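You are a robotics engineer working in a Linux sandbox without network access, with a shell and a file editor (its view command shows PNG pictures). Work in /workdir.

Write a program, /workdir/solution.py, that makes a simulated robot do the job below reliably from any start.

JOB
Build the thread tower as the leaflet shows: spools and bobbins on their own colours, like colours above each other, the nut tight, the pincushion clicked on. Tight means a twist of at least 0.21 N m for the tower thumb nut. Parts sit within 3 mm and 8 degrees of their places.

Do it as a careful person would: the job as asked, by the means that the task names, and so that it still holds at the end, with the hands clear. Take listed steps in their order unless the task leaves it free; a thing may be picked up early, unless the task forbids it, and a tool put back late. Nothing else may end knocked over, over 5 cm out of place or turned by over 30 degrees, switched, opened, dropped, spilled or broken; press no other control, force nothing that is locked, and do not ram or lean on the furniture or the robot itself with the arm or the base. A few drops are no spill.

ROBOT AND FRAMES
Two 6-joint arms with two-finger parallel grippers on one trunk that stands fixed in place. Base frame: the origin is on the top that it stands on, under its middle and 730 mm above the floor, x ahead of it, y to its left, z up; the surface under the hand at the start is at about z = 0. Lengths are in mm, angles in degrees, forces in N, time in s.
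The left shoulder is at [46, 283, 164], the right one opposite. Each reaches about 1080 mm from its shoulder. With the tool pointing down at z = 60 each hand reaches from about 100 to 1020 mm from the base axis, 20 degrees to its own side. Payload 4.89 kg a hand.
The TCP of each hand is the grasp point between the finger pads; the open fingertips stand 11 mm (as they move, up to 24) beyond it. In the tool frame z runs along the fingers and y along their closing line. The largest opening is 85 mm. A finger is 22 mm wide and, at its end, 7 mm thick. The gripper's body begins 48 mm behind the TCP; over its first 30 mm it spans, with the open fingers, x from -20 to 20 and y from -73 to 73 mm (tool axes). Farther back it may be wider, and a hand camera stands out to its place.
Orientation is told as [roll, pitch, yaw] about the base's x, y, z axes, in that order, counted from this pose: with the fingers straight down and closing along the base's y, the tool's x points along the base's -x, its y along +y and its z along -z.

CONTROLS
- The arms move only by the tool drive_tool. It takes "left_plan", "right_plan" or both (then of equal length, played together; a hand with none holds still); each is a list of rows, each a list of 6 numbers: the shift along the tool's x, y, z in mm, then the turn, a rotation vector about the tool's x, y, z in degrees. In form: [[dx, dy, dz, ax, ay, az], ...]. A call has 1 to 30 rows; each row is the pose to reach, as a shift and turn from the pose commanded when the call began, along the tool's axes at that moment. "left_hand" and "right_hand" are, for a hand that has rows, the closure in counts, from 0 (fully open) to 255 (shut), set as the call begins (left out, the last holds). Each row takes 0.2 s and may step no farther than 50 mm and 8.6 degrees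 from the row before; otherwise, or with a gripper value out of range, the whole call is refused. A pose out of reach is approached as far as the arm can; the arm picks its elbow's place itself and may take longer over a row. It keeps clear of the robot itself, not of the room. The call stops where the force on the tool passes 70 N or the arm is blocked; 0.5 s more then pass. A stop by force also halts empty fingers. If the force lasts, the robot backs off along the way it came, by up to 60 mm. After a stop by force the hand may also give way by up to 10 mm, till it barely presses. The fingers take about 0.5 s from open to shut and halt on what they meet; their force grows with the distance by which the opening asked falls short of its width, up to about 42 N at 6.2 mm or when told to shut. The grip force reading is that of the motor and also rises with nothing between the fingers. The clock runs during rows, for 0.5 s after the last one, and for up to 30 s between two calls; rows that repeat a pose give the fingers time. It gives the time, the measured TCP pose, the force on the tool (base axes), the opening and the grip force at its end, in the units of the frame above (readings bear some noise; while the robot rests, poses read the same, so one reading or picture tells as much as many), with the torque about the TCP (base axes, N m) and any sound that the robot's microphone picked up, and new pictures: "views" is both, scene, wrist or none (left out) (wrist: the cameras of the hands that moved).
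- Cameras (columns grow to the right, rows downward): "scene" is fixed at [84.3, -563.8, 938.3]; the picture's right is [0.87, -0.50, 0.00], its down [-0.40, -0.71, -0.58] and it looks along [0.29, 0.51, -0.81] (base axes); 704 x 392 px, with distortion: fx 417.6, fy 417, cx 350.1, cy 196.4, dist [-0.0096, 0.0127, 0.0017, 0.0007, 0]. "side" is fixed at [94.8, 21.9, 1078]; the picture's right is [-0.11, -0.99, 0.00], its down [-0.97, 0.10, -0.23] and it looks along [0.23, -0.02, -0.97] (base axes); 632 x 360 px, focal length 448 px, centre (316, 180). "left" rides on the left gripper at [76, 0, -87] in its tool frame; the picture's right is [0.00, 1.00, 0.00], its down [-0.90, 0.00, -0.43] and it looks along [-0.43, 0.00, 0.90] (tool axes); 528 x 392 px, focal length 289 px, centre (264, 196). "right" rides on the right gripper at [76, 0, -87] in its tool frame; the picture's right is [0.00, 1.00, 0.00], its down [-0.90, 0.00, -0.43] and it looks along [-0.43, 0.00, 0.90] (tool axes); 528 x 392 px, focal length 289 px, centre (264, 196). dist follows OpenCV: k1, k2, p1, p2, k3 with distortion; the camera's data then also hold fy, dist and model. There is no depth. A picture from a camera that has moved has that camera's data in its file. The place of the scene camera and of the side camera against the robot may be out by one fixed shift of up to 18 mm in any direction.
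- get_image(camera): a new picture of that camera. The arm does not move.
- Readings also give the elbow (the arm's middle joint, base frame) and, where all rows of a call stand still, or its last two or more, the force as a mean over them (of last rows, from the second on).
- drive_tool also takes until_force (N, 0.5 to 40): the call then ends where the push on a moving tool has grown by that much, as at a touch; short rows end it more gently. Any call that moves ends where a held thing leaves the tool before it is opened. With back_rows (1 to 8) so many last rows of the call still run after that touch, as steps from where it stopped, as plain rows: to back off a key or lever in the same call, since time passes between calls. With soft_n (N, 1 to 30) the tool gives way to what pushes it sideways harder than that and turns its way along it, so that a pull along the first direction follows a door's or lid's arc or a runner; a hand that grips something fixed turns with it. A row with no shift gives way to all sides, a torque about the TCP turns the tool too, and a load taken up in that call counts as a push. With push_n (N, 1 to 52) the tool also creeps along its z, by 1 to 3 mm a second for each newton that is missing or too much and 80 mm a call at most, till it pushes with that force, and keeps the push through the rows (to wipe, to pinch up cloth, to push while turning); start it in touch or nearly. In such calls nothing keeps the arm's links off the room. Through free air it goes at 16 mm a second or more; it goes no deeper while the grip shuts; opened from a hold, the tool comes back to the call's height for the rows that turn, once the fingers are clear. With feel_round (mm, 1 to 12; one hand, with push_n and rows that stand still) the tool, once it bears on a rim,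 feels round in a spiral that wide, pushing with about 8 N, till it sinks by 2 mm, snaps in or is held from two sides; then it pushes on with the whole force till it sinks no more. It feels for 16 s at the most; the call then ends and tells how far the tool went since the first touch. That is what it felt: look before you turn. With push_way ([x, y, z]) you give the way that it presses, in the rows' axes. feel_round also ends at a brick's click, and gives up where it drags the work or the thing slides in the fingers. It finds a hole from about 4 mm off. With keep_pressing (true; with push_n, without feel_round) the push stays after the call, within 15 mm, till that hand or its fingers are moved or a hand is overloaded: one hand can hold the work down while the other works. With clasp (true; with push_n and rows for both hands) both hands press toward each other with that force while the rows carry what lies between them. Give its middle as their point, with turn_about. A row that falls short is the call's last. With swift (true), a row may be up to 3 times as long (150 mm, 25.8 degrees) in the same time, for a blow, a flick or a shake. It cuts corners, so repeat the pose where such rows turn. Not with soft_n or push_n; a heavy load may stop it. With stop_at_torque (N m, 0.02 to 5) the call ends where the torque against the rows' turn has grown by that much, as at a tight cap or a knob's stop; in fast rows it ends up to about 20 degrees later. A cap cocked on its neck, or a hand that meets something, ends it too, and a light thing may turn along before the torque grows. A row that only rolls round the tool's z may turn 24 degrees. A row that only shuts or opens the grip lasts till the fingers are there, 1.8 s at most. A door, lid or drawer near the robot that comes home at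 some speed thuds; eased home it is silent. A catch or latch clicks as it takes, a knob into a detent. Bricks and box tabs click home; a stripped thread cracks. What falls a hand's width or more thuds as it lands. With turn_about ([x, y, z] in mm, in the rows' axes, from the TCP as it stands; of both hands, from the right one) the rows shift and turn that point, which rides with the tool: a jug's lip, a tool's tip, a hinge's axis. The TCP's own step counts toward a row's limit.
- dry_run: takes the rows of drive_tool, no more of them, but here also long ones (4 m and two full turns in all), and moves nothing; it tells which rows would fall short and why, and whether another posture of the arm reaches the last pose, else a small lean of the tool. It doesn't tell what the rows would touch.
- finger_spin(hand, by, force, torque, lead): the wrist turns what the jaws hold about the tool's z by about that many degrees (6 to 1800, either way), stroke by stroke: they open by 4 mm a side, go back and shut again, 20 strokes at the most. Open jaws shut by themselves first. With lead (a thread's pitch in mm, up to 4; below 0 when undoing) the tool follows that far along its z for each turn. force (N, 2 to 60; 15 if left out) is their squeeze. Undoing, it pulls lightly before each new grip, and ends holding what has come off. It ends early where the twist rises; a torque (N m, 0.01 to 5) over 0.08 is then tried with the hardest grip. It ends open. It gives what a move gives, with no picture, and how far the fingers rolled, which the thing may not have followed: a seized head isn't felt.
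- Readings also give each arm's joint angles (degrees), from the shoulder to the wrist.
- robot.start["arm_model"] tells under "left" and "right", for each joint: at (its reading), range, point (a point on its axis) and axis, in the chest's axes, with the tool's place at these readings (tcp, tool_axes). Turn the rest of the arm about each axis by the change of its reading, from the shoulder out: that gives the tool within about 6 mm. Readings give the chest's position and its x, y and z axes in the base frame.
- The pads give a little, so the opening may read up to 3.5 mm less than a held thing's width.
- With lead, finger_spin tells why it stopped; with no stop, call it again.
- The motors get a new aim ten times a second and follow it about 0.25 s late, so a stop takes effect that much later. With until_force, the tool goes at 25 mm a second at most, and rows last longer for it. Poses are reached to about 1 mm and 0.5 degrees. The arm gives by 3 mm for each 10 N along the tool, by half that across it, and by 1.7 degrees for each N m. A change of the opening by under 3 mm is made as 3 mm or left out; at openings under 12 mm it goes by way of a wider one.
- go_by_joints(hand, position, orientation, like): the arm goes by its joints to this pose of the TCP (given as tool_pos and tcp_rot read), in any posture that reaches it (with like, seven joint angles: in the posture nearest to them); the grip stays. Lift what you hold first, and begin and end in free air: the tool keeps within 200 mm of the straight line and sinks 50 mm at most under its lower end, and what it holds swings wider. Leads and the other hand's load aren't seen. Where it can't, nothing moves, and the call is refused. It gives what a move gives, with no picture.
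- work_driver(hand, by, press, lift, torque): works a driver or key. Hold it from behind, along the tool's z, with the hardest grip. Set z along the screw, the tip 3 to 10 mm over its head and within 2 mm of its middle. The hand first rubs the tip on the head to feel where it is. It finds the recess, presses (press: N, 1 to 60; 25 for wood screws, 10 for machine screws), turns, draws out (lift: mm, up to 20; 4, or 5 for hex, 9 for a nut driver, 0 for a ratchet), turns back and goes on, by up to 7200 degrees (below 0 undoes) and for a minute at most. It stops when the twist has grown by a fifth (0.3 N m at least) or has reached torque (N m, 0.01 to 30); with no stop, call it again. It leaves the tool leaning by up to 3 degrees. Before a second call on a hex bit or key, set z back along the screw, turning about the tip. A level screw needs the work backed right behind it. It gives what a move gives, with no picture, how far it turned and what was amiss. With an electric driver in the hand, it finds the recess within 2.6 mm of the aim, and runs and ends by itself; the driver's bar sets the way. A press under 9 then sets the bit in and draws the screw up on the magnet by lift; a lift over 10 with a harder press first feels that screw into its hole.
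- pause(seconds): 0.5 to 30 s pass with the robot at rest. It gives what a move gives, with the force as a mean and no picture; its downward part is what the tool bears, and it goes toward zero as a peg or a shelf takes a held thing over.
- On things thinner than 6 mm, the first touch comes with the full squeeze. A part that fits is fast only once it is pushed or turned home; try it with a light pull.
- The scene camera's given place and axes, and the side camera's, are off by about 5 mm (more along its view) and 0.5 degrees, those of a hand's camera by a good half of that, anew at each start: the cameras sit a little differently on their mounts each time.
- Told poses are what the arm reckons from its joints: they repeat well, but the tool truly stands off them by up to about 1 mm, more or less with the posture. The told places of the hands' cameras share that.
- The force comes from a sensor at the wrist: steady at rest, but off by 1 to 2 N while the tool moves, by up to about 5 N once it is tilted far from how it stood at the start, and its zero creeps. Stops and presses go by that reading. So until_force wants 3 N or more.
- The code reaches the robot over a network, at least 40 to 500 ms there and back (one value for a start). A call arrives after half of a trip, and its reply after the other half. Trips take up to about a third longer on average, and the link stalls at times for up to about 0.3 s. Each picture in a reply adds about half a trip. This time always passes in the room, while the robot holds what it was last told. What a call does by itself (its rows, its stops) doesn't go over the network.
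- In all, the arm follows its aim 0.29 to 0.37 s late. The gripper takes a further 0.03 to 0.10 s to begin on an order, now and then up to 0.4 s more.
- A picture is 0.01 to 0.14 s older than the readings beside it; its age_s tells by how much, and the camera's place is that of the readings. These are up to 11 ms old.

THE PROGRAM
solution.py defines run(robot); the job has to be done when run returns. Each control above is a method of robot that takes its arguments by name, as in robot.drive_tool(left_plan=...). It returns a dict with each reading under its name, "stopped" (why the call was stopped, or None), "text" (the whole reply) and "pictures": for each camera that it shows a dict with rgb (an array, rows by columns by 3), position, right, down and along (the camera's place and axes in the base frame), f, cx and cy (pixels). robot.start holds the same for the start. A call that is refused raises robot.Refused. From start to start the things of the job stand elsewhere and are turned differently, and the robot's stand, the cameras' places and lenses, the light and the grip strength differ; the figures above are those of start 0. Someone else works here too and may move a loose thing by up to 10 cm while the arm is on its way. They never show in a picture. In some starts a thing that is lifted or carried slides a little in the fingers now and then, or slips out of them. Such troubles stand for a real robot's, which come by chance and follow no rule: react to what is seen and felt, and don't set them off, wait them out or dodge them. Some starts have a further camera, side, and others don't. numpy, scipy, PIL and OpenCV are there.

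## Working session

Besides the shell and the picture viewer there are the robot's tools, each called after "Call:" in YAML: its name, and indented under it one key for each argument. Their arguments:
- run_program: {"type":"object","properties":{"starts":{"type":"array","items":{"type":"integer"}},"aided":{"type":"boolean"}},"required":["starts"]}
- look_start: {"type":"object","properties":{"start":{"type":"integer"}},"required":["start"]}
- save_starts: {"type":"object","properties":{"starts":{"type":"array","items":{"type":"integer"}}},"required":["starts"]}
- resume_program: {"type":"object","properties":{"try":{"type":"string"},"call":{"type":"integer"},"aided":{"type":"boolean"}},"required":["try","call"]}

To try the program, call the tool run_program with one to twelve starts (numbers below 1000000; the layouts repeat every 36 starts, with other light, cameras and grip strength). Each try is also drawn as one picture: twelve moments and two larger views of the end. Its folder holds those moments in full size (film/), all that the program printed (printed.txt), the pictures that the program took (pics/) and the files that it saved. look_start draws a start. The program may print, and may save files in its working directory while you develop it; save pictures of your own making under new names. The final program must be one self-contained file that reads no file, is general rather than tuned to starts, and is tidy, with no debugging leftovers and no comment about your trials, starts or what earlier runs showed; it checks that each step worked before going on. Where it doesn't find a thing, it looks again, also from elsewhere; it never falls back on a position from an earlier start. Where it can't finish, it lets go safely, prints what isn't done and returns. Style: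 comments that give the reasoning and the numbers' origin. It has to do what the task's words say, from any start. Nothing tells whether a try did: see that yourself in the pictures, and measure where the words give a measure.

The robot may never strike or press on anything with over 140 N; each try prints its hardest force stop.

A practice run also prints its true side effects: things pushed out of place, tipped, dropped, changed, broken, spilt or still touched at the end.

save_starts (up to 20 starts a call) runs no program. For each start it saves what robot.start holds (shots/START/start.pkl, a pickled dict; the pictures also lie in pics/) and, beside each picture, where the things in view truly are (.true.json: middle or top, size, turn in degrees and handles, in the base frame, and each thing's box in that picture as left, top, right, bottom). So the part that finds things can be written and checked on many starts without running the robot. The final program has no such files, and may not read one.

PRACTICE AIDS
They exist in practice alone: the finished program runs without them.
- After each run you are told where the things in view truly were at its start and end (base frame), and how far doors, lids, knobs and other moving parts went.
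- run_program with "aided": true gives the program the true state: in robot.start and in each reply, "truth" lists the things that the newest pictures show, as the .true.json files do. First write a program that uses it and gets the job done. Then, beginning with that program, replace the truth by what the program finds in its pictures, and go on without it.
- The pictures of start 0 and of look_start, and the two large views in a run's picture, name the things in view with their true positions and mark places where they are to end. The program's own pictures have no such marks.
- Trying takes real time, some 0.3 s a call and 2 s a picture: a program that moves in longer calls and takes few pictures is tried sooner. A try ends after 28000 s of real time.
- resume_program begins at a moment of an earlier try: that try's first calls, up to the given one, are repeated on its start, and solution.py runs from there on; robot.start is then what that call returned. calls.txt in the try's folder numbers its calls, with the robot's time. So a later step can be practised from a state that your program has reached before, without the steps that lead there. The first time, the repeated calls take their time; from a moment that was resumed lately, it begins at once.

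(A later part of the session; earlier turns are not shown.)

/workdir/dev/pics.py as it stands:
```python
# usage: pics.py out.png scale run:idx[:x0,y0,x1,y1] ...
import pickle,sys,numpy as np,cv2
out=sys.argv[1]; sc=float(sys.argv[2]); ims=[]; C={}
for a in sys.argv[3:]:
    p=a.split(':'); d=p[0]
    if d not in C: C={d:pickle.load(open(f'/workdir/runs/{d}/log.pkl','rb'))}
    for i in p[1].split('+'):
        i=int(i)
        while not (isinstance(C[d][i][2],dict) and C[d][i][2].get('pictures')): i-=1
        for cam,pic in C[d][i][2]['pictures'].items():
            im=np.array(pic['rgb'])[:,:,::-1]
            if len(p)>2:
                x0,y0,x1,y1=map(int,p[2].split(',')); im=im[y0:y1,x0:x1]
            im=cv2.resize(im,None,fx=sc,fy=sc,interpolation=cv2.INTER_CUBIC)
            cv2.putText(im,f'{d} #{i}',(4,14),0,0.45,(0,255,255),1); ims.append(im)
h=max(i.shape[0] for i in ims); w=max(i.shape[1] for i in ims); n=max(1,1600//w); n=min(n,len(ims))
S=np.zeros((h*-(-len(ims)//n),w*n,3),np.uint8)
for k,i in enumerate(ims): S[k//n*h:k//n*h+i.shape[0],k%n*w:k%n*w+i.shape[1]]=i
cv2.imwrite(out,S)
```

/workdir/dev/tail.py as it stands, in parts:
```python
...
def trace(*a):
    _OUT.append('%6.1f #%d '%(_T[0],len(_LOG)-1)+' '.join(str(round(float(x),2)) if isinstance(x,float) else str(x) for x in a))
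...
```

Call:
run_program:
  starts: [1,2,4,5,6,7,8,9,10,11,12,13]
  aided: true

```text
start 1: the program ran to its end; ended at 399 s after 263 calls; force stops 0; side effects: tt long is still touched; picture: runs/016_start1/film.png
truly, at the start (base frame, mm): thread tower base middle [358.0, -41.0, 93.0], turned 86.0 degrees; wooden spool middle [429.0, 284.0, 30.0], turned -40.0 degrees; matching bobbin middle [489.0, 327.0, 6.0], turned -153.0 degrees; wooden spool middle [358.0, 326.0, 30.0], turned -90.0 degrees; matching bobbin middle [340.0, 192.0, 13.0], turned 144.0 degrees; wooden spool middle [278.0, 320.0, 30.0], turned 89.0 degrees; matching bobbin middle [387.0, 187.0, 13.0], turned -135.0 degrees; wooden spool middle [482.0, 152.0, 23.0], turned -82.0 degrees; matching bobbin middle [265.0, 253.0, 13.0], turned -44.0 degrees; wooden spool middle [480.0, 211.0, 23.0], turned -39.0 degrees; matching bobbin middle [268.0, 212.0, 13.0], turned 99.0 degrees; wooden spool middle [369.0, 255.0, 30.0], turned -119.0 degrees; matching bobbin middle [490.0, 266.0, 6.0], turned -114.0 degrees; long column middle [390.0, 115.0, 39.0], turned -122.0 degrees; short column middle [342.0, 132.0, 21.0], turned -90.0 degrees; bobbin tier middle [412.0, -382.0, 20.0], turned -90.0 degrees
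truly, at the end (base frame, mm): thread tower base middle [358.0, -41.0, 93.0], turned 86.0 degrees; wooden spool middle [421.0, -11.0, 45.0], turned -39.0 degrees; matching bobbin middle [489.0, 327.0, 6.0], turned -153.0 degrees; wooden spool middle [363.0, 29.0, 45.0], turned -87.0 degrees; matching bobbin middle [340.0, 192.0, 13.0], turned 144.0 degrees; wooden spool middle [301.0, -1.0, 45.0], turned 89.0 degrees; matching bobbin middle [387.0, 187.0, 13.0], turned -135.0 degrees; wooden spool middle [295.0, -71.0, 45.0], turned -66.0 degrees; matching bobbin middle [265.0, 253.0, 13.0], turned -44.0 degrees; wooden spool middle [353.0, -110.0, 45.0], turned -49.0 degrees; matching bobbin middle [268.0, 212.0, 13.0], turned 99.0 degrees; wooden spool middle [415.0, -80.0, 45.0], turned -118.0 degrees; matching bobbin middle [490.0, 266.0, 6.0], turned -114.0 degrees; long column middle [358.0, -40.0, 141.0], turned -119.0 degrees; short column middle [342.0, 132.0, 21.0], turned -90.0 degrees; bobbin tier middle [412.0, -382.0, 20.0], turned -90.0 degrees
Trying again: the long column doesn't go on.
Trying again: the long column doesn't go on.
Trying again: the long column doesn't go on.
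Trying again: the long column doesn't go on.
Not finished: the long column doesn't go on.

start 2: the program ran to its end; ended at 974 s after 501 calls; force stops 0; side effects: none; picture: runs/016_start2/film.png
truly, at the start (base frame, mm): thread tower base middle [308.0, -30.0, 93.0], turned -88.0 degrees; wooden spool middle [366.0, 260.0, 30.0], turned -8.0 degrees; matching bobbin middle [238.0, 260.0, 13.0], turned -90.0 degrees; wooden spool middle [488.0, 225.0, 23.0], turned -2.0 degrees; matching bobbin middle [318.0, 258.0, 13.0], turned 110.0 degrees; wooden spool middle [493.0, 294.0, 23.0], turned 112.0 degrees; matching bobbin middle [395.0, 194.0, 13.0], turned 20.0 degrees; wooden spool middle [312.0, 319.0, 30.0], turned -65.0 degrees; matching bobbin middle [348.0, 216.0, 13.0], turned -43.0 degrees; wooden spool middle [422.0, 260.0, 30.0], turned -90.0 degrees; matching bobbin middle [272.0, 196.0, 13.0], turned 3.0 degrees; wooden spool middle [477.0, 147.0, 23.0], turned -31.0 degrees; matching bobbin middle [435.0, 198.0, 13.0], turned -147.0 degrees; long column middle [381.0, 117.0, 39.0], turned -64.0 degrees; short column middle [329.0, 117.0, 21.0], turned 106.0 degrees; bobbin tier middle [412.0, -382.0, 20.0], turned -90.0 degrees
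truly, at the end (base frame, mm): thread tower base middle [307.0, -31.0, 93.0], turned -88.0 degrees; wooden spool middle [248.0, -67.0, 45.0], turned -9.0 degrees; matching bobbin middle [265.0, -57.0, 100.0], turned -73.0 degrees; wooden spool middle [310.0, -101.0, 45.0], turned -34.0 degrees; matching bobbin middle [309.0, -80.0, 100.0], turned 112.0 degrees; wooden spool middle [369.0, -63.0, 45.0], turned 112.0 degrees; matching bobbin middle [352.0, -54.0, 100.0], turned 17.0 degrees; wooden spool middle [367.0, 6.0, 45.0], turned -66.0 degrees; matching bobbin middle [350.0, -5.0, 100.0], turned -40.0 degrees; wooden spool middle [305.0, 39.0, 45.0], turned -91.0 degrees; matching bobbin middle [307.0, 19.0, 100.0], turned 5.0 degrees; wooden spool middle [246.0, 2.0, 45.0], turned -31.0 degrees; matching bobbin middle [264.0, -7.0, 100.0], turned 36.0 degrees; long column middle [307.0, -31.0, 54.0], turned -88.0 degrees; short column middle [307.0, -31.0, 126.0], turned 120.0 degrees; bobbin tier middle [308.0, -31.0, 99.0], turned -88.0 degrees
Trying again: the long column doesn't go on.
Trying again: the long column doesn't go on.
The thread tower is built.

start 4: the program ran to its end; ended at 407 s after 270 calls; force stops 0; side effects: tt long is still touched; picture: runs/016_start4/film.png
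truly, at the start (base frame, mm): thread tower base middle [303.0, -26.0, 93.0], turned -91.0 degrees; wooden spool middle [342.0, 279.0, 30.0], turned -117.0 degrees; matching bobbin middle [238.0, 260.0, 13.0], turned -90.0 degrees; wooden spool middle [352.0, 333.0, 30.0], turned -67.0 degrees; matching bobbin middle [282.0, 285.0, 13.0], turned 29.0 degrees; wooden spool middle [493.0, 264.0, 23.0], turned 25.0 degrees; matching bobbin middle [238.0, 326.0, 13.0], turned -90.0 degrees; wooden spool middle [419.0, 254.0, 30.0], turned -136.0 degrees; matching bobbin middle [224.0, 155.0, 13.0], turned 159.0 degrees; wooden spool middle [432.0, 197.0, 30.0], turned 117.0 degrees; matching bobbin middle [238.0, 194.0, 13.0], turned -90.0 degrees; wooden spool middle [303.0, 191.0, 30.0], turned -75.0 degrees; matching bobbin middle [362.0, 201.0, 13.0], turned -115.0 degrees; long column middle [415.0, 132.0, 39.0], turned -90.0 degrees; short column middle [407.0, 339.0, 21.0], turned 141.0 degrees; bobbin tier middle [412.0, -382.0, 20.0], turned -90.0 degrees
truly, at the end (base frame, mm): thread tower base middle [303.0, -26.0, 93.0], turned -91.0 degrees; wooden spool middle [242.0, -60.0, 45.0], turned -117.0 degrees; matching bobbin middle [238.0, 260.0, 13.0], turned -90.0 degrees; wooden spool middle [302.0, -95.0, 45.0], turned -64.0 degrees; matching bobbin middle [282.0, 285.0, 13.0], turned 29.0 degrees; wooden spool middle [363.0, -61.0, 45.0], turned 24.0 degrees; matching bobbin middle [238.0, 326.0, 13.0], turned -90.0 degrees; wooden spool middle [363.0, 9.0, 45.0], turned -136.0 degrees; matching bobbin middle [224.0, 155.0, 13.0], turned 159.0 degrees; wooden spool middle [304.0, 44.0, 45.0], turned 117.0 degrees; matching bobbin middle [238.0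, 194.0, 13.0], turned -90.0 degrees; wooden spool middle [243.0, 10.0, 45.0], turned -73.0 degrees; matching bobbin middle [362.0, 201.0, 13.0], turned -115.0 degrees; long column middle [302.0, -25.0, 110.0], turned -94.0 degrees; short column middle [407.0, 339.0, 21.0], turned 141.0 degrees; bobbin tier middle [412.0, -382.0, 20.0], turned -90.0 degrees
Trying again: the long column doesn't go on.
Trying again: the long column doesn't go on.
Trying again: the long column doesn't go on.
Trying again: the long column doesn't go on.
Not finished: the long column doesn't go on.

start 5: the program ran to its end; ended at 1119 s after 520 calls; force stops 0; side effects: none; picture: runs/016_start5/film.png
truly, at the start (base frame, mm): thread tower base middle [310.0, 71.0, 93.0], turned -92.0 degrees; wooden spool middle [491.0, 267.0, 23.0], turned -130.0 degrees; matching bobbin middle [485.0, 329.0, 6.0], turned 172.0 degrees; wooden spool middle [320.0, 428.0, 30.0], turned -17.0 degrees; matching bobbin middle [224.0, 250.0, 13.0], turned 177.0 degrees; wooden spool middle [416.0, 426.0, 30.0], turned -151.0 degrees; matching bobbin middle [287.0, 370.0, 13.0], turned 50.0 degrees; wooden spool middle [492.0, 425.0, 23.0], turned 104.0 degrees; matching bobbin middle [296.0, 294.0, 13.0], turned -90.0 degrees; wooden spool middle [422.0, 360.0, 30.0], turned -90.0 degrees; matching bobbin middle [260.0, 418.0, 13.0], turned -33.0 degrees; wooden spool middle [358.0, 294.0, 30.0], turned -90.0 degrees; matching bobbin middle [289.0, 260.0, 13.0], turned -95.0 degrees; long column middle [415.0, 232.0, 39.0], turned -90.0 degrees; short column middle [370.0, 226.0, 21.0], turned -77.0 degrees; bobbin tier middle [412.0, -282.0, 20.0], turned -90.0 degrees
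truly, at the end (base frame, mm): thread tower base middle [309.0, 70.0, 93.0], turned -92.0 degrees; wooden spool middle [247.0, 37.0, 45.0], turned -121.0 degrees; matching bobbin middle [265.0, 47.0, 100.0], turned 173.0 degrees; wooden spool middle [307.0, 1.0, 45.0], turned -17.0 degrees; matching bobbin middle [308.0, 21.0, 100.0], turned 118.0 degrees; wooden spool middle [368.0, 34.0, 45.0], turned -151.0 degrees; matching bobbin middle [352.0, 44.0, 100.0], turned 49.0 degrees; wooden spool middle [370.0, 104.0, 45.0], turned 104.0 degrees; matching bobbin middle [353.0, 94.0, 100.0], turned -89.0 degrees; wooden spool middle [310.0, 141.0, 45.0], turned -90.0 degrees; matching bobbin middle [311.0, 120.0, 100.0], turned 18.0 degrees; wooden spool middle [250.0, 107.0, 45.0], turned -87.0 degrees; matching bobbin middle [267.0, 96.0, 100.0], turned -69.0 degrees; long column middle [309.0, 70.0, 54.0], turned -87.0 degrees; short column middle [309.0, 70.0, 126.0], turned -79.0 degrees; bobbin tier middle [309.0, 70.0, 99.0], turned -92.0 degrees
Trying again: the long column doesn't go on.
Trying again: the bobbin tier doesn't go on.
Trying again: the bobbin tier doesn't go on.
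The thread tower is built.

start 6: the program ran to its end; ended at 427 s after 278 calls; force stops 0; side effects: none; picture: runs/016_start6/film.png
truly, at the start (base frame, mm): thread tower base middle [324.0, 66.0, 93.0], turned -87.0 degrees; wooden spool middle [379.0, 289.0, 30.0], turned -78.0 degrees; matching bobbin middle [255.0, 381.0, 13.0], turned 155.0 degrees; wooden spool middle [408.0, 415.0, 30.0], turned 2.0 degrees; matching bobbin middle [307.0, 390.0, 13.0], turned -156.0 degrees; wooden spool middle [489.0, 328.0, 23.0], turned -19.0 degrees; matching bobbin middle [270.0, 329.0, 13.0], turned 157.0 degrees; wooden spool middle [493.0, 257.0, 23.0], turned 47.0 degrees; matching bobbin middle [220.0, 306.0, 13.0], turned 92.0 degrees; wooden spool middle [489.0, 389.0, 23.0], turned -143.0 degrees; matching bobbin middle [435.0, 339.0, 13.0], turned -148.0 degrees; wooden spool middle [356.0, 378.0, 30.0], turned -84.0 degrees; matching bobbin middle [301.0, 255.0, 13.0], turned 116.0 degrees; long column middle [415.0, 232.0, 39.0], turned -90.0 degrees; short column middle [342.0, 232.0, 21.0], turned -90.0 degrees; bobbin tier middle [408.0, -300.0, 20.0], turned -90.0 degrees
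truly, at the end (base frame, mm): thread tower base middle [324.0, 66.0, 93.0], turned -87.0 degrees; wooden spool middle [265.0, 28.0, 45.0], turned -78.0 degrees; matching bobbin middle [255.0, 381.0, 13.0], turned 155.0 degrees; wooden spool middle [327.0, -4.0, 45.0], turned 3.0 degrees; matching bobbin middle [307.0, 390.0, 13.0], turned -157.0 degrees; wooden spool middle [386.0, 34.0, 45.0], turned -34.0 degrees; matching bobbin middle [270.0, 329.0, 13.0], turned 157.0 degrees; wooden spool middle [382.0, 103.0, 45.0], turned 53.0 degrees; matching bobbin middle [220.0, 306.0, 13.0], turned 92.0 degrees; wooden spool middle [321.0, 135.0, 45.0], turned -112.0 degrees; matching bobbin middle [435.0, 339.0, 13.0], turned -148.0 degrees; wooden spool middle [262.0, 98.0, 45.0], turned -84.0 degrees; matching bobbin middle [301.0, 255.0, 13.0], turned 116.0 degrees; long column middle [324.0, 66.0, 54.0], turned -96.0 degrees; short column middle [342.0, 232.0, 21.0], turned -90.0 degrees; bobbin tier middle [413.0, -269.0, 20.0], turned -97.0 degrees
Trying again: the bobbin tier doesn't go on.
Trying again: the bobbin tier doesn't go on.
Trying again: the bobbin tier doesn't go on.
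Trying again: the bobbin tier has been moved.
Not finished: the bobbin tier has been moved.

start 7: the program ran to its end; ended at 466 s after 271 calls; force stops 0; side effects: none; picture: runs/016_start7/film.png
truly, at the start (base frame, mm): thread tower base middle [305.0, -50.0, 93.0], turned -85.0 degrees; wooden spool middle [422.0, 326.0, 30.0], turned -90.0 degrees; matching bobbin middle [231.0, 319.0, 13.0], turned -178.0 degrees; wooden spool middle [407.0, 205.0, 30.0], turned -19.0 degrees; matching bobbin middle [296.0, 260.0, 13.0], turned -90.0 degrees; wooden spool middle [494.0, 194.0, 23.0], turned -82.0 degrees; matching bobbin middle [299.0, 204.0, 13.0], turned -140.0 degrees; wooden spool middle [310.0, 310.0, 30.0], turned 19.0 degrees; matching bobbin middle [494.0, 265.0, 6.0], turned 139.0 degrees; wooden spool middle [422.0, 260.0, 30.0], turned -90.0 degrees; matching bobbin middle [222.0, 172.0, 13.0], turned -17.0 degrees; wooden spool middle [358.0, 194.0, 30.0], turned -90.0 degrees; matching bobbin middle [248.0, 231.0, 13.0], turned 111.0 degrees; long column middle [436.0, 137.0, 39.0], turned -63.0 degrees; short column middle [364.0, 118.0, 21.0], turned -164.0 degrees; bobbin tier middle [412.0, -382.0, 20.0], turned -90.0 degrees
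truly, at the end (base frame, mm): thread tower base middle [305.0, -50.0, 93.0], turned -85.0 degrees; wooden spool middle [248.0, -90.0, 45.0], turned -92.0 degrees; matching bobbin middle [231.0, 319.0, 13.0], turned -178.0 degrees; wooden spool middle [312.0, -119.0, 45.0], turned -28.0 degrees; matching bobbin middle [296.0, 260.0, 13.0], turned -90.0 degrees; wooden spool middle [368.0, -79.0, 45.0], turned -82.0 degrees; matching bobbin middle [299.0, 204.0, 13.0], turned -140.0 degrees; wooden spool middle [362.0, -9.0, 45.0], turned 22.0 degrees; matching bobbin middle [494.0, 265.0, 6.0], turned 139.0 degrees; wooden spool middle [299.0, 20.0, 45.0], turned -90.0 degrees; matching bobbin middle [222.0, 172.0, 13.0], turned -17.0 degrees; wooden spool middle [385.0, 137.0, 23.0], turned 61.0 degrees; matching bobbin middle [248.0, 231.0, 13.0], turned 111.0 degrees; long column middle [436.0, 137.0, 39.0], turned -63.0 degrees; short column middle [363.0, 116.0, 21.0], turned -165.0 degrees; bobbin tier middle [412.0, -382.0, 20.0], turned -90.0 degrees
Trying again: the purple spool slipped out of the fingers.
Trying again: the green spool slipped out of the fingers.
Not finished: no spool is to be found.

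start 8: the program ran to its end; ended at 902 s after 703 calls; force stops 0; side effects: tt nut is still touched; picture: runs/016_start8/film.png
truly, at the start (base frame, mm): thread tower base middle [215.0, -36.0, 93.0], turned -85.0 degrees; wooden spool middle [422.0, 326.0, 30.0], turned -90.0 degrees; matching bobbin middle [241.0, 176.0, 13.0], turned -76.0 degrees; wooden spool middle [474.0, 294.0, 23.0], turned 87.0 degrees; matching bobbin middle [310.0, 247.0, 13.0], turned -105.0 degrees; wooden spool middle [493.0, 231.0, 23.0], turned -45.0 degrees; matching bobbin middle [274.0, 292.0, 13.0], turned 92.0 degrees; wooden spool middle [373.0, 287.0, 30.0], turned 174.0 degrees; matching bobbin middle [224.0, 328.0, 13.0], turned -110.0 degrees; wooden spool middle [335.0, 196.0, 30.0], turned -153.0 degrees; matching bobbin middle [228.0, 219.0, 13.0], turned 11.0 degrees; wooden spool middle [398.0, 186.0, 30.0], turned -1.0 degrees; matching bobbin middle [231.0, 276.0, 13.0], turned 130.0 degrees; long column middle [415.0, 132.0, 39.0], turned -90.0 degrees; short column middle [342.0, 132.0, 21.0], turned -90.0 degrees; bobbin tier middle [412.0, -382.0, 20.0], turned -90.0 degrees
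truly, at the end (base frame, mm): thread tower base middle [215.0, -36.0, 93.0], turned -85.0 degrees; wooden spool middle [158.0, -76.0, 45.0], turned -91.0 degrees; matching bobbin middle [174.0, -64.0, 100.0], turned -85.0 degrees; wooden spool middle [221.0, -106.0, 45.0], turned 78.0 degrees; matching bobbin middle [219.0, -86.0, 100.0], turned -104.0 degrees; wooden spool middle [278.0, -65.0, 45.0], turned -40.0 degrees; matching bobbin middle [260.0, -58.0, 100.0], turned 92.0 degrees; wooden spool middle [272.0, 4.0, 45.0], turned 174.0 degrees; matching bobbin middle [256.0, -8.0, 100.0], turned -110.0 degrees; wooden spool middle [209.0, 33.0, 45.0], turned -153.0 degrees; matching bobbin middle [210.0, 13.0, 100.0], turned 25.0 degrees; wooden spool middle [152.0, -7.0, 45.0], turned -1.0 degrees; matching bobbin middle [170.0, -15.0, 100.0], turned -155.0 degrees; long column middle [215.0, -36.0, 54.0], turned -87.0 degrees; short column middle [215.0, -36.0, 126.0], turned -89.0 degrees; bobbin tier middle [215.0, -36.0, 99.0], turned -85.0 degrees
Trying again: the green spool has been moved.
Trying again: the long column doesn't go on.
Trying again: the tower doesn't stay where it is seen.
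Trying again: the tower doesn't stay where it is seen.
Trying again: the tower doesn't stay where it is seen.
Trying again: the tower doesn't stay where it is seen.
Not finished: the tower doesn't stay where it is seen.

start 9: the program ran to its end; ended at 607 s after 336 calls; force stops 0; side effects: tt tier is still touched; picture: runs/016_start9/film.png
truly, at the start (base frame, mm): thread tower base middle [305.0, -53.0, 93.0], turned -89.0 degrees; wooden spool middle [488.0, 276.0, 23.0], turned 31.0 degrees; matching bobbin middle [251.0, 242.0, 13.0], turned 155.0 degrees; wooden spool middle [424.0, 311.0, 30.0], turned -59.0 degrees; matching bobbin middle [300.0, 233.0, 13.0], turned -111.0 degrees; wooden spool middle [243.0, 315.0, 30.0], turned -63.0 degrees; matching bobbin middle [359.0, 334.0, 13.0], turned -101.0 degrees; wooden spool middle [358.0, 260.0, 30.0], turned -90.0 degrees; matching bobbin middle [296.0, 194.0, 13.0], turned -90.0 degrees; wooden spool middle [422.0, 260.0, 30.0], turned -90.0 degrees; matching bobbin middle [238.0, 194.0, 13.0], turned -90.0 degrees; wooden spool middle [356.0, 214.0, 30.0], turned -6.0 degrees; matching bobbin middle [296.0, 326.0, 13.0], turned -90.0 degrees; long column middle [394.0, 118.0, 39.0], turned -178.0 degrees; short column middle [341.0, 144.0, 21.0], turned -97.0 degrees; bobbin tier middle [412.0, -382.0, 20.0], turned -90.0 degrees
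truly, at the end (base frame, mm): thread tower base middle [305.0, -53.0, 93.0], turned -89.0 degrees; wooden spool middle [246.0, -89.0, 45.0], turned 31.0 degrees; matching bobbin middle [251.0, 242.0, 13.0], turned 155.0 degrees; wooden spool middle [306.0, -123.0, 45.0], turned -57.0 degrees; matching bobbin middle [300.0, 233.0, 13.0], turned -111.0 degrees; wooden spool middle [367.0, -88.0, 45.0], turned -81.0 degrees; matching bobbin middle [359.0, 334.0, 13.0], turned -101.0 degrees; wooden spool middle [366.0, -18.0, 45.0], turned -91.0 degrees; matching bobbin middle [296.0, 194.0, 13.0], turned -90.0 degrees; wooden spool middle [304.0, 16.0, 45.0], turned -90.0 degrees; matching bobbin middle [238.0, 194.0, 13.0], turned -90.0 degrees; wooden spool middle [244.0, -20.0, 45.0], turned 2.0 degrees; matching bobbin middle [296.0, 326.0, 13.0], turned -90.0 degrees; long column middle [306.0, -53.0, 54.0], turned 169.0 degrees; short column middle [341.0, 144.0, 21.0], turned -97.0 degrees; bobbin tier middle [305.0, -53.0, 105.0], turned -89.0 degrees
Trying again: the orange spool has been moved.
Trying again: the long column doesn't go on.
Trying again: the bobbin tier doesn't go on.
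Trying again: the bobbin tier doesn't go on.
Trying again: the bobbin tier doesn't go on.
Trying again: the bobbin tier doesn't go on.
Not finished: the bobbin tier doesn't go on.

start 10: the program ran to its end; ended at 989 s after 461 calls; force stops 0; side effects: none; picture: runs/016_start10/film.png
truly, at the start (base frame, mm): thread tower base middle [316.0, -32.0, 93.0], turned -85.0 degrees; wooden spool middle [282.0, 206.0, 30.0], turned -176.0 degrees; matching bobbin middle [277.0, 152.0, 13.0], turned 168.0 degrees; wooden spool middle [287.0, 286.0, 30.0], turned -172.0 degrees; matching bobbin middle [296.0, 246.0, 13.0], turned -87.0 degrees; wooden spool middle [492.0, 285.0, 23.0], turned 82.0 degrees; matching bobbin middle [225.0, 254.0, 13.0], turned 35.0 degrees; wooden spool middle [343.0, 276.0, 30.0], turned -89.0 degrees; matching bobbin middle [493.0, 156.0, 6.0], turned 38.0 degrees; wooden spool middle [422.0, 260.0, 30.0], turned -90.0 degrees; matching bobbin middle [393.0, 320.0, 13.0], turned -115.0 degrees; wooden spool middle [405.0, 199.0, 30.0], turned 82.0 degrees; matching bobbin middle [556.0, 102.0, 6.0], turned 120.0 degrees; long column middle [389.0, 141.0, 39.0], turned -155.0 degrees; short column middle [342.0, 132.0, 21.0], turned -90.0 degrees; bobbin tier middle [412.0, -382.0, 20.0], turned -90.0 degrees
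truly, at the end (base frame, mm): thread tower base middle [316.0, -32.0, 93.0], turned -85.0 degrees; wooden spool middle [259.0, -72.0, 45.0], turned -175.0 degrees; matching bobbin middle [273.0, -58.0, 100.0], turned 148.0 degrees; wooden spool middle [323.0, -101.0, 45.0], turned -172.0 degrees; matching bobbin middle [318.0, -82.0, 100.0], turned -87.0 degrees; wooden spool middle [379.0, -61.0, 45.0], turned 87.0 degrees; matching bobbin middle [359.0, -55.0, 100.0], turned 41.0 degrees; wooden spool middle [373.0, 8.0, 45.0], turned -78.0 degrees; matching bobbin middle [358.0, -6.0, 100.0], turned 38.0 degrees; wooden spool middle [309.0, 38.0, 45.0], turned -90.0 degrees; matching bobbin middle [314.0, 18.0, 100.0], turned -115.0 degrees; wooden spool middle [252.0, -3.0, 45.0], turned 79.0 degrees; matching bobbin middle [271.0, -9.0, 100.0], turned 122.0 degrees; long column middle [316.0, -32.0, 54.0], turned -155.0 degrees; short column middle [316.0, -32.0, 126.0], turned -88.0 degrees; bobbin tier middle [316.0, -32.0, 99.0], turned -88.0 degrees
Trying again: the green spool doesn't go on.
The thread tower is built.

start 11: the program ran to its end; ended at 484 s after 315 calls; force stops 0; side effects: none; picture: runs/016_start11/film.png
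truly, at the start (base frame, mm): thread tower base middle [298.0, 16.0, 93.0], turned 81.0 degrees; wooden spool middle [358.0, 390.0, 30.0], turned -90.0 degrees; matching bobbin middle [174.0, 324.0, 13.0], turned -90.0 degrees; wooden spool middle [303.0, 376.0, 30.0], turned 157.0 degrees; matching bobbin middle [293.0, 240.0, 13.0], turned 149.0 degrees; wooden spool middle [358.0, 258.0, 30.0], turned -90.0 degrees; matching bobbin middle [174.0, 390.0, 13.0], turned -90.0 degrees; wooden spool middle [294.0, 324.0, 30.0], turned -90.0 degrees; matching bobbin middle [423.0, 296.0, 6.0], turned -9.0 degrees; wooden spool middle [346.0, 310.0, 30.0], turned 57.0 degrees; matching bobbin middle [413.0, 239.0, 6.0], turned -2.0 degrees; wooden spool middle [225.0, 272.0, 30.0], turned -152.0 degrees; matching bobbin middle [432.0, 376.0, 6.0], turned -113.0 degrees; long column middle [362.0, 184.0, 39.0], turned -114.0 degrees; short column middle [278.0, 196.0, 21.0], turned -90.0 degrees; bobbin tier middle [362.0, -332.0, 20.0], turned -90.0 degrees
truly, at the end (base frame, mm): thread tower base middle [298.0, 16.0, 93.0], turned 81.0 degrees; wooden spool middle [363.0, 41.0, 45.0], turned -90.0 degrees; matching bobbin middle [174.0, 324.0, 13.0], turned -90.0 degrees; wooden spool middle [309.0, 85.0, 45.0], turned 158.0 degrees; matching bobbin middle [293.0, 240.0, 13.0], turned 149.0 degrees; wooden spool middle [243.0, 60.0, 45.0], turned -90.0 degrees; matching bobbin middle [174.0, 390.0, 13.0], turned -90.0 degrees; wooden spool middle [232.0, -9.0, 45.0], turned -96.0 degrees; matching bobbin middle [423.0, 296.0, 6.0], turned -9.0 degrees; wooden spool middle [286.0, -53.0, 45.0], turned 53.0 degrees; matching bobbin middle [413.0, 239.0, 6.0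], turned -2.0 degrees; wooden spool middle [351.0, -28.0, 45.0], turned -153.0 degrees; matching bobbin middle [432.0, 376.0, 6.0], turned -113.0 degrees; long column middle [409.0, 129.0, 13.0], turned -96.0 degrees; short column middle [278.0, 196.0, 21.0], turned -90.0 degrees; bobbin tier middle [362.0, -332.0, 20.0], turned -90.0 degrees
Trying again: the long column doesn't go on.
Trying again: the long column slipped out of the fingers.
Not finished: no long column is to be found.

start 12: the program ran to its end; ended at 1229 s after 656 calls; force stops 0; side effects: tt nut is still touched; picture: runs/016_start12/film.png
truly, at the start (base frame, mm): thread tower base middle [224.0, -89.0, 93.0], turned 3.0 degrees; wooden spool middle [397.0, 283.0, 30.0], turned 68.0 degrees; matching bobbin middle [221.0, 234.0, 13.0], turned 17.0 degrees; wooden spool middle [486.0, 224.0, 23.0], turned 85.0 degrees; matching bobbin middle [296.0, 210.0, 13.0], turned -90.0 degrees; wooden spool middle [422.0, 144.0, 30.0], turned -90.0 degrees; matching bobbin middle [238.0, 276.0, 13.0], turned -90.0 degrees; wooden spool middle [489.0, 123.0, 23.0], turned -106.0 degrees; matching bobbin middle [282.0, 170.0, 13.0], turned 139.0 degrees; wooden spool middle [360.0, 136.0, 30.0], turned 28.0 degrees; matching bobbin middle [408.0, 221.0, 13.0], turned 104.0 degrees; wooden spool middle [340.0, 193.0, 30.0], turned -32.0 degrees; matching bobbin middle [296.0, 276.0, 13.0], turned -90.0 degrees; long column middle [415.0, 82.0, 39.0], turned -90.0 degrees; short column middle [362.0, 67.0, 21.0], turned 19.0 degrees; bobbin tier middle [356.0, -439.0, 20.0], turned 79.0 degrees
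truly, at the end (base frame, mm): thread tower base middle [224.0, -89.0, 93.0], turned 3.0 degrees; wooden spool middle [261.0, -148.0, 45.0], turned 68.0 degrees; matching bobbin middle [250.0, -131.0, 100.0], turned 17.0 degrees; wooden spool middle [293.0, -86.0, 45.0], turned 45.0 degrees; matching bobbin middle [273.0, -87.0, 100.0], turned -90.0 degrees; wooden spool middle [255.0, -27.0, 45.0], turned -90.0 degrees; matching bobbin middle [246.0, -46.0, 100.0], turned -60.0 degrees; wooden spool middle [186.0, -31.0, 45.0], turned -106.0 degrees; matching bobbin middle [197.0, -47.0, 100.0], turned 139.0 degrees; wooden spool middle [154.0, -92.0, 45.0], turned 28.0 degrees; matching bobbin middle [174.0, -92.0, 100.0], turned 105.0 degrees; wooden spool middle [191.0, -151.0, 45.0], turned -29.0 degrees; matching bobbin middle [201.0, -134.0, 100.0], turned -90.0 degrees; long column middle [224.0, -90.0, 54.0], turned -89.0 degrees; short column middle [224.0, -90.0, 126.0], turned 16.0 degrees; bobbin tier middle [224.0, -90.0, 99.0], turned 3.0 degrees
Trying again: the long column doesn't go on.
Trying again: the bobbin tier doesn't go on.
Trying again: the bobbin tier doesn't go on.
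Trying again: the tower doesn't stay where it is seen.
Trying again: the tower doesn't stay where it is seen.
Trying again: the tower doesn't stay where it is seen.
Trying again: the tower doesn't stay where it is seen.
Not finished: the tower doesn't stay where it is seen.

start 13: the program ran to its end; ended at 417 s after 251 calls; force stops 0; side effects: none; picture: runs/016_start13/film.png
truly, at the start (base frame, mm): thread tower base middle [336.0, -42.0, 93.0], turned 5.0 degrees; wooden spool middle [416.0, 296.0, 30.0], turned 167.0 degrees; matching bobbin middle [332.0, 270.0, 13.0], turned 4.0 degrees; wooden spool middle [310.0, 322.0, 30.0], turned 26.0 degrees; matching bobbin middle [296.0, 260.0, 13.0], turned -90.0 degrees; wooden spool middle [422.0, 194.0, 30.0], turned -90.0 degrees; matching bobbin middle [483.0, 258.0, 6.0], turned 121.0 degrees; wooden spool middle [378.0, 248.0, 30.0], turned 2.0 degrees; matching bobbin middle [296.0, 194.0, 13.0], turned -90.0 degrees; wooden spool middle [250.0, 322.0, 30.0], turned 130.0 degrees; matching bobbin middle [355.0, 205.0, 13.0], turned 145.0 degrees; wooden spool middle [489.0, 159.0, 23.0], turned 94.0 degrees; matching bobbin middle [343.0, 165.0, 13.0], turned 21.0 degrees; long column middle [415.0, 132.0, 39.0], turned -90.0 degrees; short column middle [310.0, 124.0, 21.0], turned 81.0 degrees; bobbin tier middle [412.0, -382.0, 20.0], turned -90.0 degrees
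truly, at the end (base frame, mm): thread tower base middle [336.0, -42.0, 93.0], turned 5.0 degrees; wooden spool middle [530.0, 287.0, 15.0], turned -118.0 degrees; matching bobbin middle [332.0, 270.0, 13.0], turned 4.0 degrees; wooden spool middle [406.0, -36.0, 45.0], turned 25.0 degrees; matching bobbin middle [296.0, 260.0, 13.0], turned -90.0 degrees; wooden spool middle [367.0, 21.0, 45.0], turned -110.0 degrees; matching bobbin middle [483.0, 258.0, 6.0], turned 121.0 degrees; wooden spool middle [297.0, 16.0, 45.0], turned -3.0 degrees; matching bobbin middle [296.0, 194.0, 13.0], turned -90.0 degrees; wooden spool middle [266.0, -47.0, 45.0], turned 91.0 degrees; matching bobbin middle [355.0, 205.0, 13.0], turned 144.0 degrees; wooden spool middle [306.0, -105.0, 45.0], turned 99.0 degrees; matching bobbin middle [343.0, 165.0, 13.0], turned 21.0 degrees; long column middle [415.0, 132.0, 39.0], turned -90.0 degrees; short column middle [310.0, 124.0, 21.0], turned 81.0 degrees; bobbin tier middle [412.0, -382.0, 20.0], turned -90.0 degrees
Trying again: the red spool slipped out of the fingers.
Not finished: no spool is to be found.
```

```bash
cd /workdir && cat > dev/tr.sh <<'EOF'
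#!/bin/bash
# tr.sh run from to
awk -v a=$2 -v b=$3 '{n=substr($2,2)+0} n>=a&&n<=b' /workdir/runs/$1/trace.txt | sed 's/the force on the tool changed.*//; s/  */ /g; s/\[ /[/g; s/ \]/]/g; s/{} \[\]//; s/stopped in row/stop/' | cut -c1-${4:-210}
EOF
chmod +x dev/tr.sh; for s in 7 11 13; do grep -n "slipped" runs/016_start$s/trace.txt | while read l; do n=$(echo "$l" | grep -o '#[0-9]*' | tr -d '#'); echo "== $s"; dev/tr.sh 016_start$s $((n-4)) $n 260; done; done
```

```text
== 7
 87.4 #56 drive l [358.28 194.56 96.94 -20.03 0.06] 1 miss [0.06 -0.17 -0.16] F [-0.6, 0.3, 0.6] w 45.1 {'views': 'wrist'} []
 87.4 #56 hover purple spool True [0.13 0.13 0.] 0.0 q 0.86 shown 1.00
 90.6 #57 drive l [358.48 194.79 43. -20. 0.] 11 miss [-0.23 0.54 -0.1] F [-0.5, 0.4, 1.2] w 45.1 {'until_force': 8} []
 92.2 #58 drive l [358.61 194.93 43.03 -19.91 -0.03] 1 miss [-0.16 0.36 -0.17] F [-0.6, 0.2, 0.4] w 30.5 {'left_hand': 255} []
 94.1 #60 drive l [358.68 195.02 105.23 -19.85 0.04] 3 miss [0.26 0.12 0.13] F [0.0, 0.5, 0.0] w 0.0 {} ['stop 3 (left hand): the held thing left the tool; the commanded pose is now the measu']
 94.1 #60 TROUBLE the purple spool slipped out of the fingers
== 7
 190.8 #118 drive l [309.99 310.9 97.03 -124.97 0.06] 1 miss [-0.46 -0.17 -0.17] F [-0.3, -0.3, 0.6] w 44.8 {'views': 'wrist'} []
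 190.8 #118 hover green spool True [-0.43 -0.34 0.] 0.0 q 0.86 shown 1.00
 194.0 #119 drive l [309.79 310.6 43. -125. 0.] 11 miss [-0.05 -0.11 -0.2] F [-0.1, 0.0, 0.5] w 44.5 {'until_force': 8} []
 195.6 #120 drive l [309.74 310.6 43.06 -124.97 -0.06] 1 miss [-0.09 -0.14 -0.24] F [-0.5, 0.1, 0.3] w 30.5 {'left_hand': 255} []
 197.3 #122 drive l [309.68 310.61 105.32 -124.95 -0.07] 3 miss [0.13 -0.34 0.32] F [-0.3, 0.1, 0.5] w 0.0 {} ['stop 3 (left hand): the held thing left the tool; the commanded pose is now the measu']
 197.3 #122 TROUBLE the green spool slipped out of the fingers
== 11
 283.9 #194 drive l [363.81 186.18 118.8 -120.03 -29.94] 1 miss [0.09 0.24 0.18] F [-0.9, 0.5, 0.8] w 40.5 {'views': 'wrist'} []
 283.9 #194 hover long column True [-0.18 0.37 0.] 0.0 q 0.81 shown 1.00
 286.9 #195 drive l [363.47 186.73 66.89 -120. -30.] 11 miss [0.25 0.2 0.19] F [-0.7, 0.7, 1.2] w 40.5 {'until_force': 8} []
 288.3 #196 drive l [363.53 186.73 66.81 -120.02 -30.03] 1 miss [0.2 0.1 -0.] F [-1.5, 0.5, 1.8] w 26.9 {'left_hand': 255} []
 289.8 #198 drive l [363.56 186.77 259.78 -120.03 -30.05] 7 miss [38.19 -0.33 65.55] F [-1.7, 0.8, 1.3] w 0.0 {} ['stop 5 (left hand): the held thing left the tool; the commanded pose is now the measu']
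 289.8 #198 TROUBLE the long column slipped out of the fingers
== 13
 157.9 #102 drive l [417.45 295.81 97.15 -4.94 -0.06] 1 miss [-0.21 -0.36 -0.35] F [0.3, -0.4, -0.7] w 45.6 {'views': 'wrist'} []
 157.9 #102 hover red spool True [-0.69 0.3 0.] 0.0 q 0.84 shown 1.00
 161.0 #103 drive l [416.63 296.12 43. -5. 0.] 11 miss [-0.42 -0.35 -0.3] F [0.1, -0.2, 0.2] w 45.6 {'until_force': 8} []
 162.2 #104 drive l [416.76 296. 43.09 -5.09 -0.06] 1 miss [-0.29 -0.25 -0.31] F [-0.1, -0.3, 0.2] w 31.3 {'left_hand': 255} []
 163.7 #106 drive l [416.85 295.92 123.27 -5.15 -0.1] 3 miss [0.2 -0.11 -0.13] F [0.4, -0.3, -0.9] w 0.0 {} ['stop 3 (left hand): the held thing left the tool; the commanded pose is now the measu']
 163.7 #106 TROUBLE the red spool slipped out of the fingers
```

```bash
cd /workdir && for s in 1 9; do grep "TROUBLE.*go on" runs/016_start$s/trace.txt | head -2 | tail -1| while read l; do n=$(echo "$l" | grep -o '#[0-9]*' | tr -d '#'); echo "== $s"; dev/tr.sh 016_start$s $((n-10)) $n 200 | grep -v "pushed\|storey"; done; done
```

```text
== 1
 279.7 #187 drive l [389.92 115.01 259.88 -120.07 -29.97] 7 miss [0.16 -0.28 -0.] F [0.7, 0.6, 0.6] w 26.4 
 281.6 #188 drive l [359.47 -42.08 259.88 -119.52 -30.1] 6 miss [-0.98 -0.03 0.18] F [0.5, 0.4, 0.8] w 26.4 
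 282.6 #189 drive l [359.33 -42.31 259.98 -119.58 -30.07] 1 miss [-0.3 -0.06 -0.1] F [0.3, 0.3, 0.9] w 26.4 {'views': 'wrist'} []
 282.6 #189 hold long column [1.2 0.23 0.] [-0. -0. -0.] q 0.78 shown 0.85 TRUE [-1.2 -0.8 0.6] tilt 0
 282.6 #189 hold long column [-3.39 0.47 -0.28] [-0. 3.82 -0.] q 0.70 shown 0.85 TRUE [-1.2 -0.8 0.6] tilt 0
 282.6 #189 tower [0.02 -0.52 -0.16] -0.07 q 0.86 shown 0.50 TRUE [-1.2 1.5 0.2] tilt 0 dyaw 0.6
 283.7 #190 drive l [359.89 -41.44 251.82 -119.6 -30.1] 1 miss [-0.13 0.41 0.07] F [1.5, -0.7, 0.9] w 26.4 
 286.6 #191 drive l [359.95 -41.51 192.84 -119.6 -30.08] 15 miss [-11.44 -0.14 -18.31] F [0.8, 0.1, 0.6] w 26.4 {'until_force': 4} ['stop 12 (left hand): 
 286.6 #191 thread 132.59
 288.1 #192 drive l [359.5 -42.07 214.41 -119.7 -30.] 4 miss [3.3 0.17 4.79] F [1.0, -0.8, 0.9] w 26.4 {'push_n': 8} []
 289.6 #193 drive l [359.77 -41.74 208.36 -119.7 -30.2] 4 miss [2.99 -1. 4.54] F [-1.2, -0.8, 2.2] w 26.4 {'push_n': 8} []
 291.1 #194 drive l [359.04 -40.99 202.28 -119.65 -30.3] 4 miss [1.86 0.07 3.36] F [-1.9, -0.6, 2.1] w 26.4 {'push_n': 8} []
 292.6 #195 drive l [359.05 -41.08 197.8 -119.65 -30.2] 4 miss [1.53 0.39 3.12] F [-3.7, 0.5, 2.1] w 26.4 {'push_n': 8} []
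 294.1 #196 drive l [359.25 -41.5 193.71 -119.75 -30.3] 4 miss [1.5 -0.41 2.79] F [-2.9, -0.7, 2.0] w 26.4 {'push_n': 8} []
 294.1 #196 TROUBLE the long column doesn't go on
== 9
 397.9 #224 drive r [410.74 -383.6 226.76 100.04 30.02] 7 miss [-0.15 0.63 0.67] F [0.7, 0.0, -2.9] w 33.3 
 401.2 #225 drive r [304.2 -54.95 226.76 101.11 30.] 12 miss [-0.19 0.25 0.3] F [0.7, 0.3, -2.7] w 33.3 
 402.4 #226 drive r [304.14 -54.97 226.66 101.15 30.06] 1 miss [0.06 0.12 0.32] F [0.6, 0.1, -2.7] w 33.3 {'views': 'wrist'} []
 402.4 #226 hold bobbin tier [-0.27 0.84 0.] [-0. -0. -2.68] q 0.82 shown 0.69 TRUE [1.3 -0.1 0.3] tilt 0 dyaw -3.0
 402.4 #226 hold bobbin tier [-0.3 0.88 0.97] [-0. 0.19 -2.71] q 0.88 shown 0.69 TRUE [1.3 -0.1 0.3] tilt 0 dyaw -3.0
 403.6 #227 drive l [400.22 400.05 267.76 -100.05 -15.03] 1 miss [0.09 0.48 0.65] F [-0.7, -0.6, 0.0] w 85.3 {'views': 'wrist'} []
 403.6 #227 tower [-0.36 0.97 -0.09] -0.14 q 0.75 shown 0.74 TRUE [2.3 1.1 0.1] tilt 0 dyaw 0.3
 405.0 #228 drive r [304.59 -53.53 218.7 103.66 29.98] 1 miss [0.74 -0.27 0.07] F [0.1, 0.0, -2.9] w 33.3 
 408.2 #229 drive r [304.65 -53.62 164.24 103.62 29.95] 14 miss [8.17 -0.32 -14.64] F [0.9, 0.2, -3.0] w 33.3 {'until_force': 4} ['stop 12 (right hand): 
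 408.2 #229 thread 68.3
 409.9 #230 drive r [304.89 -53.32 181. 103.4 29.9] 4 miss [-5.04 -0.54 10.25] F [2.7, -3.3, -0.8] w 33.3 {'push_n': 8} []
 411.6 #231 drive r [305.62 -53.95 169.86 103.45 30.1] 4 miss [-4.65 0.04 8.22] F [4.9, -2.4, -0.3] w 33.3 {'push_n': 8} []
 413.4 #232 drive r [305.63 -54.03 160.5 103.5 30.] 4 miss [-4.56 0.2 8.44] F [4.9, -2.1, -0.4] w 33.3 {'push_n': 8} []
 415.1 #233 drive r [305.51 -54.33 151.03 103.45 30.] 4 miss [-5.18 -0.03 8.58] F [2.7, -1.6, -1.1] w 33.3 {'push_n': 8} []
 416.8 #234 drive r [305.49 -54.14 141.34 103.4 30.] 4 miss [-4.61 0.19 7.88] F [4.6, -2.6, -0.4] w 33.3 {'push_n': 8} []
 416.8 #234 TROUBLE the bobbin tier doesn't go on
```

```bash
cd /workdir && n=$(grep "TROUBLE.*stay" runs/016_start8/trace.txt | head -1 | grep -o '#[0-9]*' | tr -d '#'); dev/tr.sh 016_start8 $((n-14)) $n 170 | grep -v drive;  m=$(grep "TROUBLE.*stay" runs/016_start12/trace.txt | head -1 | grep -o '#[0-9]*' | tr -d '#'); dev/tr.sh 016_start12 $((m-14)) $m 170 | grep -v drive; k=$(grep "TROUBLE.*go on" runs/016_start10/trace.txt | head -1 | grep -o '#[0-9]*' | tr -d '#'); dev/tr.sh 016_start10 $((k-9)) $k 200 | grep -v "pushed\|felt"; grep "hover bobbin tier\|hold bobbin tier" runs/016_start6/trace.txt | cut -c1-170; python3 dev/pics.py tmp/a.png 1 016_start7:64+67+70 016_start11:202+205+208 016_start13:110+113+116
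```

```text
 631.5 #425 tower [0.01 -0.11 0.31] -0.01 q 0.73 shown 0.72 TRUE [1. 0.7 -0.3] tilt 0 dyaw 0.0
 631.5 #425 storey base [0. 0. 0.] 0.02 q 0.76 shown 0.82 TRUE [1. 0.7 0.] tilt 0 dyaw 0.0
 631.5 #425 storey bobbin tier [0. 0. 0.] 0.01 q 0.78 shown 0.57 TRUE [1. 0.7 0.] tilt 0 dyaw 0.4
 631.5 #425 storey thimble tier [0. 0. 0.] 0.12 q 0.57 shown 1.60 
 636.5 #429 hold thumb nut [0.24 -0.28 0.] [-0. 0. -0.] q 0.81 shown 0.92 
 636.5 #429 hold thumb nut [0.48 -0.2 2.31] [-0. -1.45 -0.] q 0.91 shown 0.92 
 636.5 #429 tower [0.59 0.04 0.09] -0.3 q 0.78 shown 0.08 TRUE [0.4 0.7 -0.1] tilt 0 dyaw 0.3
 644.7 #435 tower [-0.04 0.05 0.19] 0.0 q 0.74 shown 0.73 TRUE [1. 0.7 -0.2] tilt 0 dyaw 0.0
 644.7 #435 storey base [0. 0. 0.] 0.02 q 0.78 shown 0.82 TRUE [1. 0.7 0.] tilt 0 dyaw -0.0
 644.7 #435 storey bobbin tier [0. 0. 0.] 0.06 q 0.79 shown 0.57 TRUE [1. 0.7 0.] tilt 0 dyaw 0.3
 644.7 #435 storey thimble tier [0. 0. 0.] 0.12 q 0.59 shown 1.63 
 644.7 #435 TROUBLE the tower doesn't stay where it is seen
 930.0 #479 tower [-0.08 -0.08 -0.12] 0.09 q 0.75 shown 0.71 TRUE [0. 1.7 0.1] tilt 0 dyaw 0.3
 930.0 #479 storey base [0. 0. 0.] 0.02 q 0.78 shown 0.82 TRUE [0. 1.7 0.] tilt 0 dyaw 0.2
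 930.0 #479 storey bobbin tier [0. 0. 0.] -0.0 q 0.79 shown 0.57 TRUE [0. 0.7 0.] tilt 0 dyaw 0.2
 930.0 #479 storey thimble tier [0. 0. 0.] -0.1 q 0.60 shown 1.43 
 935.8 #483 hold thumb nut [-0.14 -0.19 0.] [0. 0. -0.] q 0.88 shown 0.88 
 935.8 #483 hold thumb nut [-0.15 -0.35 2.06] [-0. 0.47 0.] q 0.94 shown 0.88 
 935.8 #483 tower [0.33 -0.52 0.03] -0.22 q 0.74 shown 0.08 TRUE [-0.3 2.3 -0.] tilt 0 dyaw 0.5
 948.2 #490 tower [0.16 -0.16 0.21] -0.08 q 0.76 shown 0.71 TRUE [-0.2 1.9 -0.2] tilt 0 dyaw 0.3
 948.2 #490 storey base [0. 0. 0.] -0.09 q 0.79 shown 0.82 TRUE [-0.2 1.9 0.] tilt 0 dyaw 0.4
 948.2 #490 storey bobbin tier [0. 0. 0.] 0.14 q 0.78 shown 0.57 TRUE [-0.2 0.9 0.] tilt 0 dyaw 0.2
 948.2 #490 storey thimble tier [0. 0. 0.] 0.17 q 0.61 shown 1.43 
 948.2 #490 TROUBLE the tower doesn't stay where it is seen
 193.7 #112 drive l [374.89 9.13 65.2 -150. -0.1] 4 miss [-0.14 0.06 0.1] F [-1.8, 1.9, 8.1] w 31.6 {'push_n': 8} []
 200.9 #113 drive l [374.79 9.03 62.67 -150. -0.1] 4 miss [1.68 -1.09 -1.83] F [-0.2, -0.4, 0.4] w 30.4 {'push_n': 8, 'feel_round': 4} ['the left tool went since the first touch: [1.0, 1.7, -0.6]', 's
 202.6 #114 drive l [375.7 10.69 64.5 -149.6 -0.4] 4 miss [-0.25 0.33 0.1] F [-2.2, 1.7, 8.3] w 30.4 {'push_n': 8} []
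 207.8 #115 drive l [375.71 10.29 61.91 -149.6 -0.1] 4 miss [-1.01 0.9 -2.49] F [-0.3, 0.5, 0.5] w 30.4 {'push_n': 8, 'feel_round': 4} ['the left tool went since the first touch: [-0.3, -1.3, 0.0]', '
 209.5 #116 drive l [375.22 9.06 64.4 -149.7 -0.3] 4 miss [0.12 -0.31 0.1] F [-2.7, 1.4, 7.4] w 30.4 {'push_n': 8} []
 215.8 #117 drive l [375.15 9.38 62.08 -149.7 -0.4] 4 miss [0.17 -1.51 -2.22] F [-0.1, -0.2, -0.1] w 30.4 {'push_n': 8, 'feel_round': 4} ['the left tool went since the first touch: [-0.6, 1.4, 0.0]', 
 217.5 #118 drive l [374.63 10.73 64.3 -150. -0.2] 4 miss [0.1 0.55 0.1] F [-1.9, 1.4, 7.8] w 30.4 {'push_n': 8} []
 223.3 #119 drive l [375.01 10.29 61.86 -150. -0.1] 4 miss [-0.99 -0.71 -2.24] F [0.5, 0.4, 0.0] w 30.4 {'push_n': 8, 'feel_round': 4} ['the left tool went since the first touch: [-1.2, 0.1, 0.0]', 's
 225.1 #120 drive l [373.91 10.43 64.1 -149. 0.4] 4 miss [0.17 0.06 0.1] F [-1.3, 1.1, 7.8] w 30.4 {'push_n': 8} []
 230.6 #121 drive l [374.1 10.42 61.66 -149. 0.3] 4 miss [1.2 1.49 -2.63] F [-0.3, -0.1, -0.1] w 30.4 {'push_n': 8, 'feel_round': 4} ['the left tool went since the first touch: [1.7, -0.6, 0.0]', 'sto
 230.6 #121 TROUBLE the green spool doesn't go on
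 263.2 #176 hover bobbin tier True [ 0.21 -0.    0.  ] -0.0 q 0.90 shown 0.75
 274.1 #182 hold bobbin tier [-0.18  0.99  0.  ] [-0.    0.   -0.34] q 0.92 shown 0.69 TRUE [-0.2  0.1 -0.4] tilt 0 dyaw -0.6
 274.1 #182 hold bobbin tier [-0.22  0.98  0.5 ] [-0.   -0.02 -0.32] q 0.94 shown 0.69 TRUE [-0.2  0.1 -0.4] tilt 0 dyaw -0.6
 318.6 #210 hover bobbin tier True [ 0.25 -0.22  0.  ] 0.1 q 0.89 shown 0.81
 329.4 #216 hold bobbin tier [0.18 0.99 0.  ] [ 0.   -0.   -0.15] q 0.91 shown 0.71 TRUE [ 0.   0.2 -0.1] tilt 0 dyaw -0.5
 329.4 #216 hold bobbin tier [0.16 0.99 0.35] [ 0.   -0.1  -0.14] q 0.91 shown 0.71 TRUE [ 0.   0.2 -0.1] tilt 0 dyaw -0.5
 373.0 #244 hover bobbin tier True [ 0.22 -0.3   0.  ] 0.0 q 0.87 shown 0.79
 383.2 #250 hold bobbin tier [0.27 1.07 0.  ] [ 0.    0.   -0.19] q 0.88 shown 0.73 TRUE [-0.  -0.8  0. ] tilt 0 dyaw -0.6
 383.2 #250 hold bobbin tier [0.23 1.07 0.47] [ 0.   -0.07 -0.2 ] q 0.91 shown 0.73 TRUE [-0.  -0.8  0. ] tilt 0 dyaw -0.6
 427.0 #278 hover bobbin tier True [-0.7   0.93  0.  ] 1.4 q 0.03 shown 0.81
```

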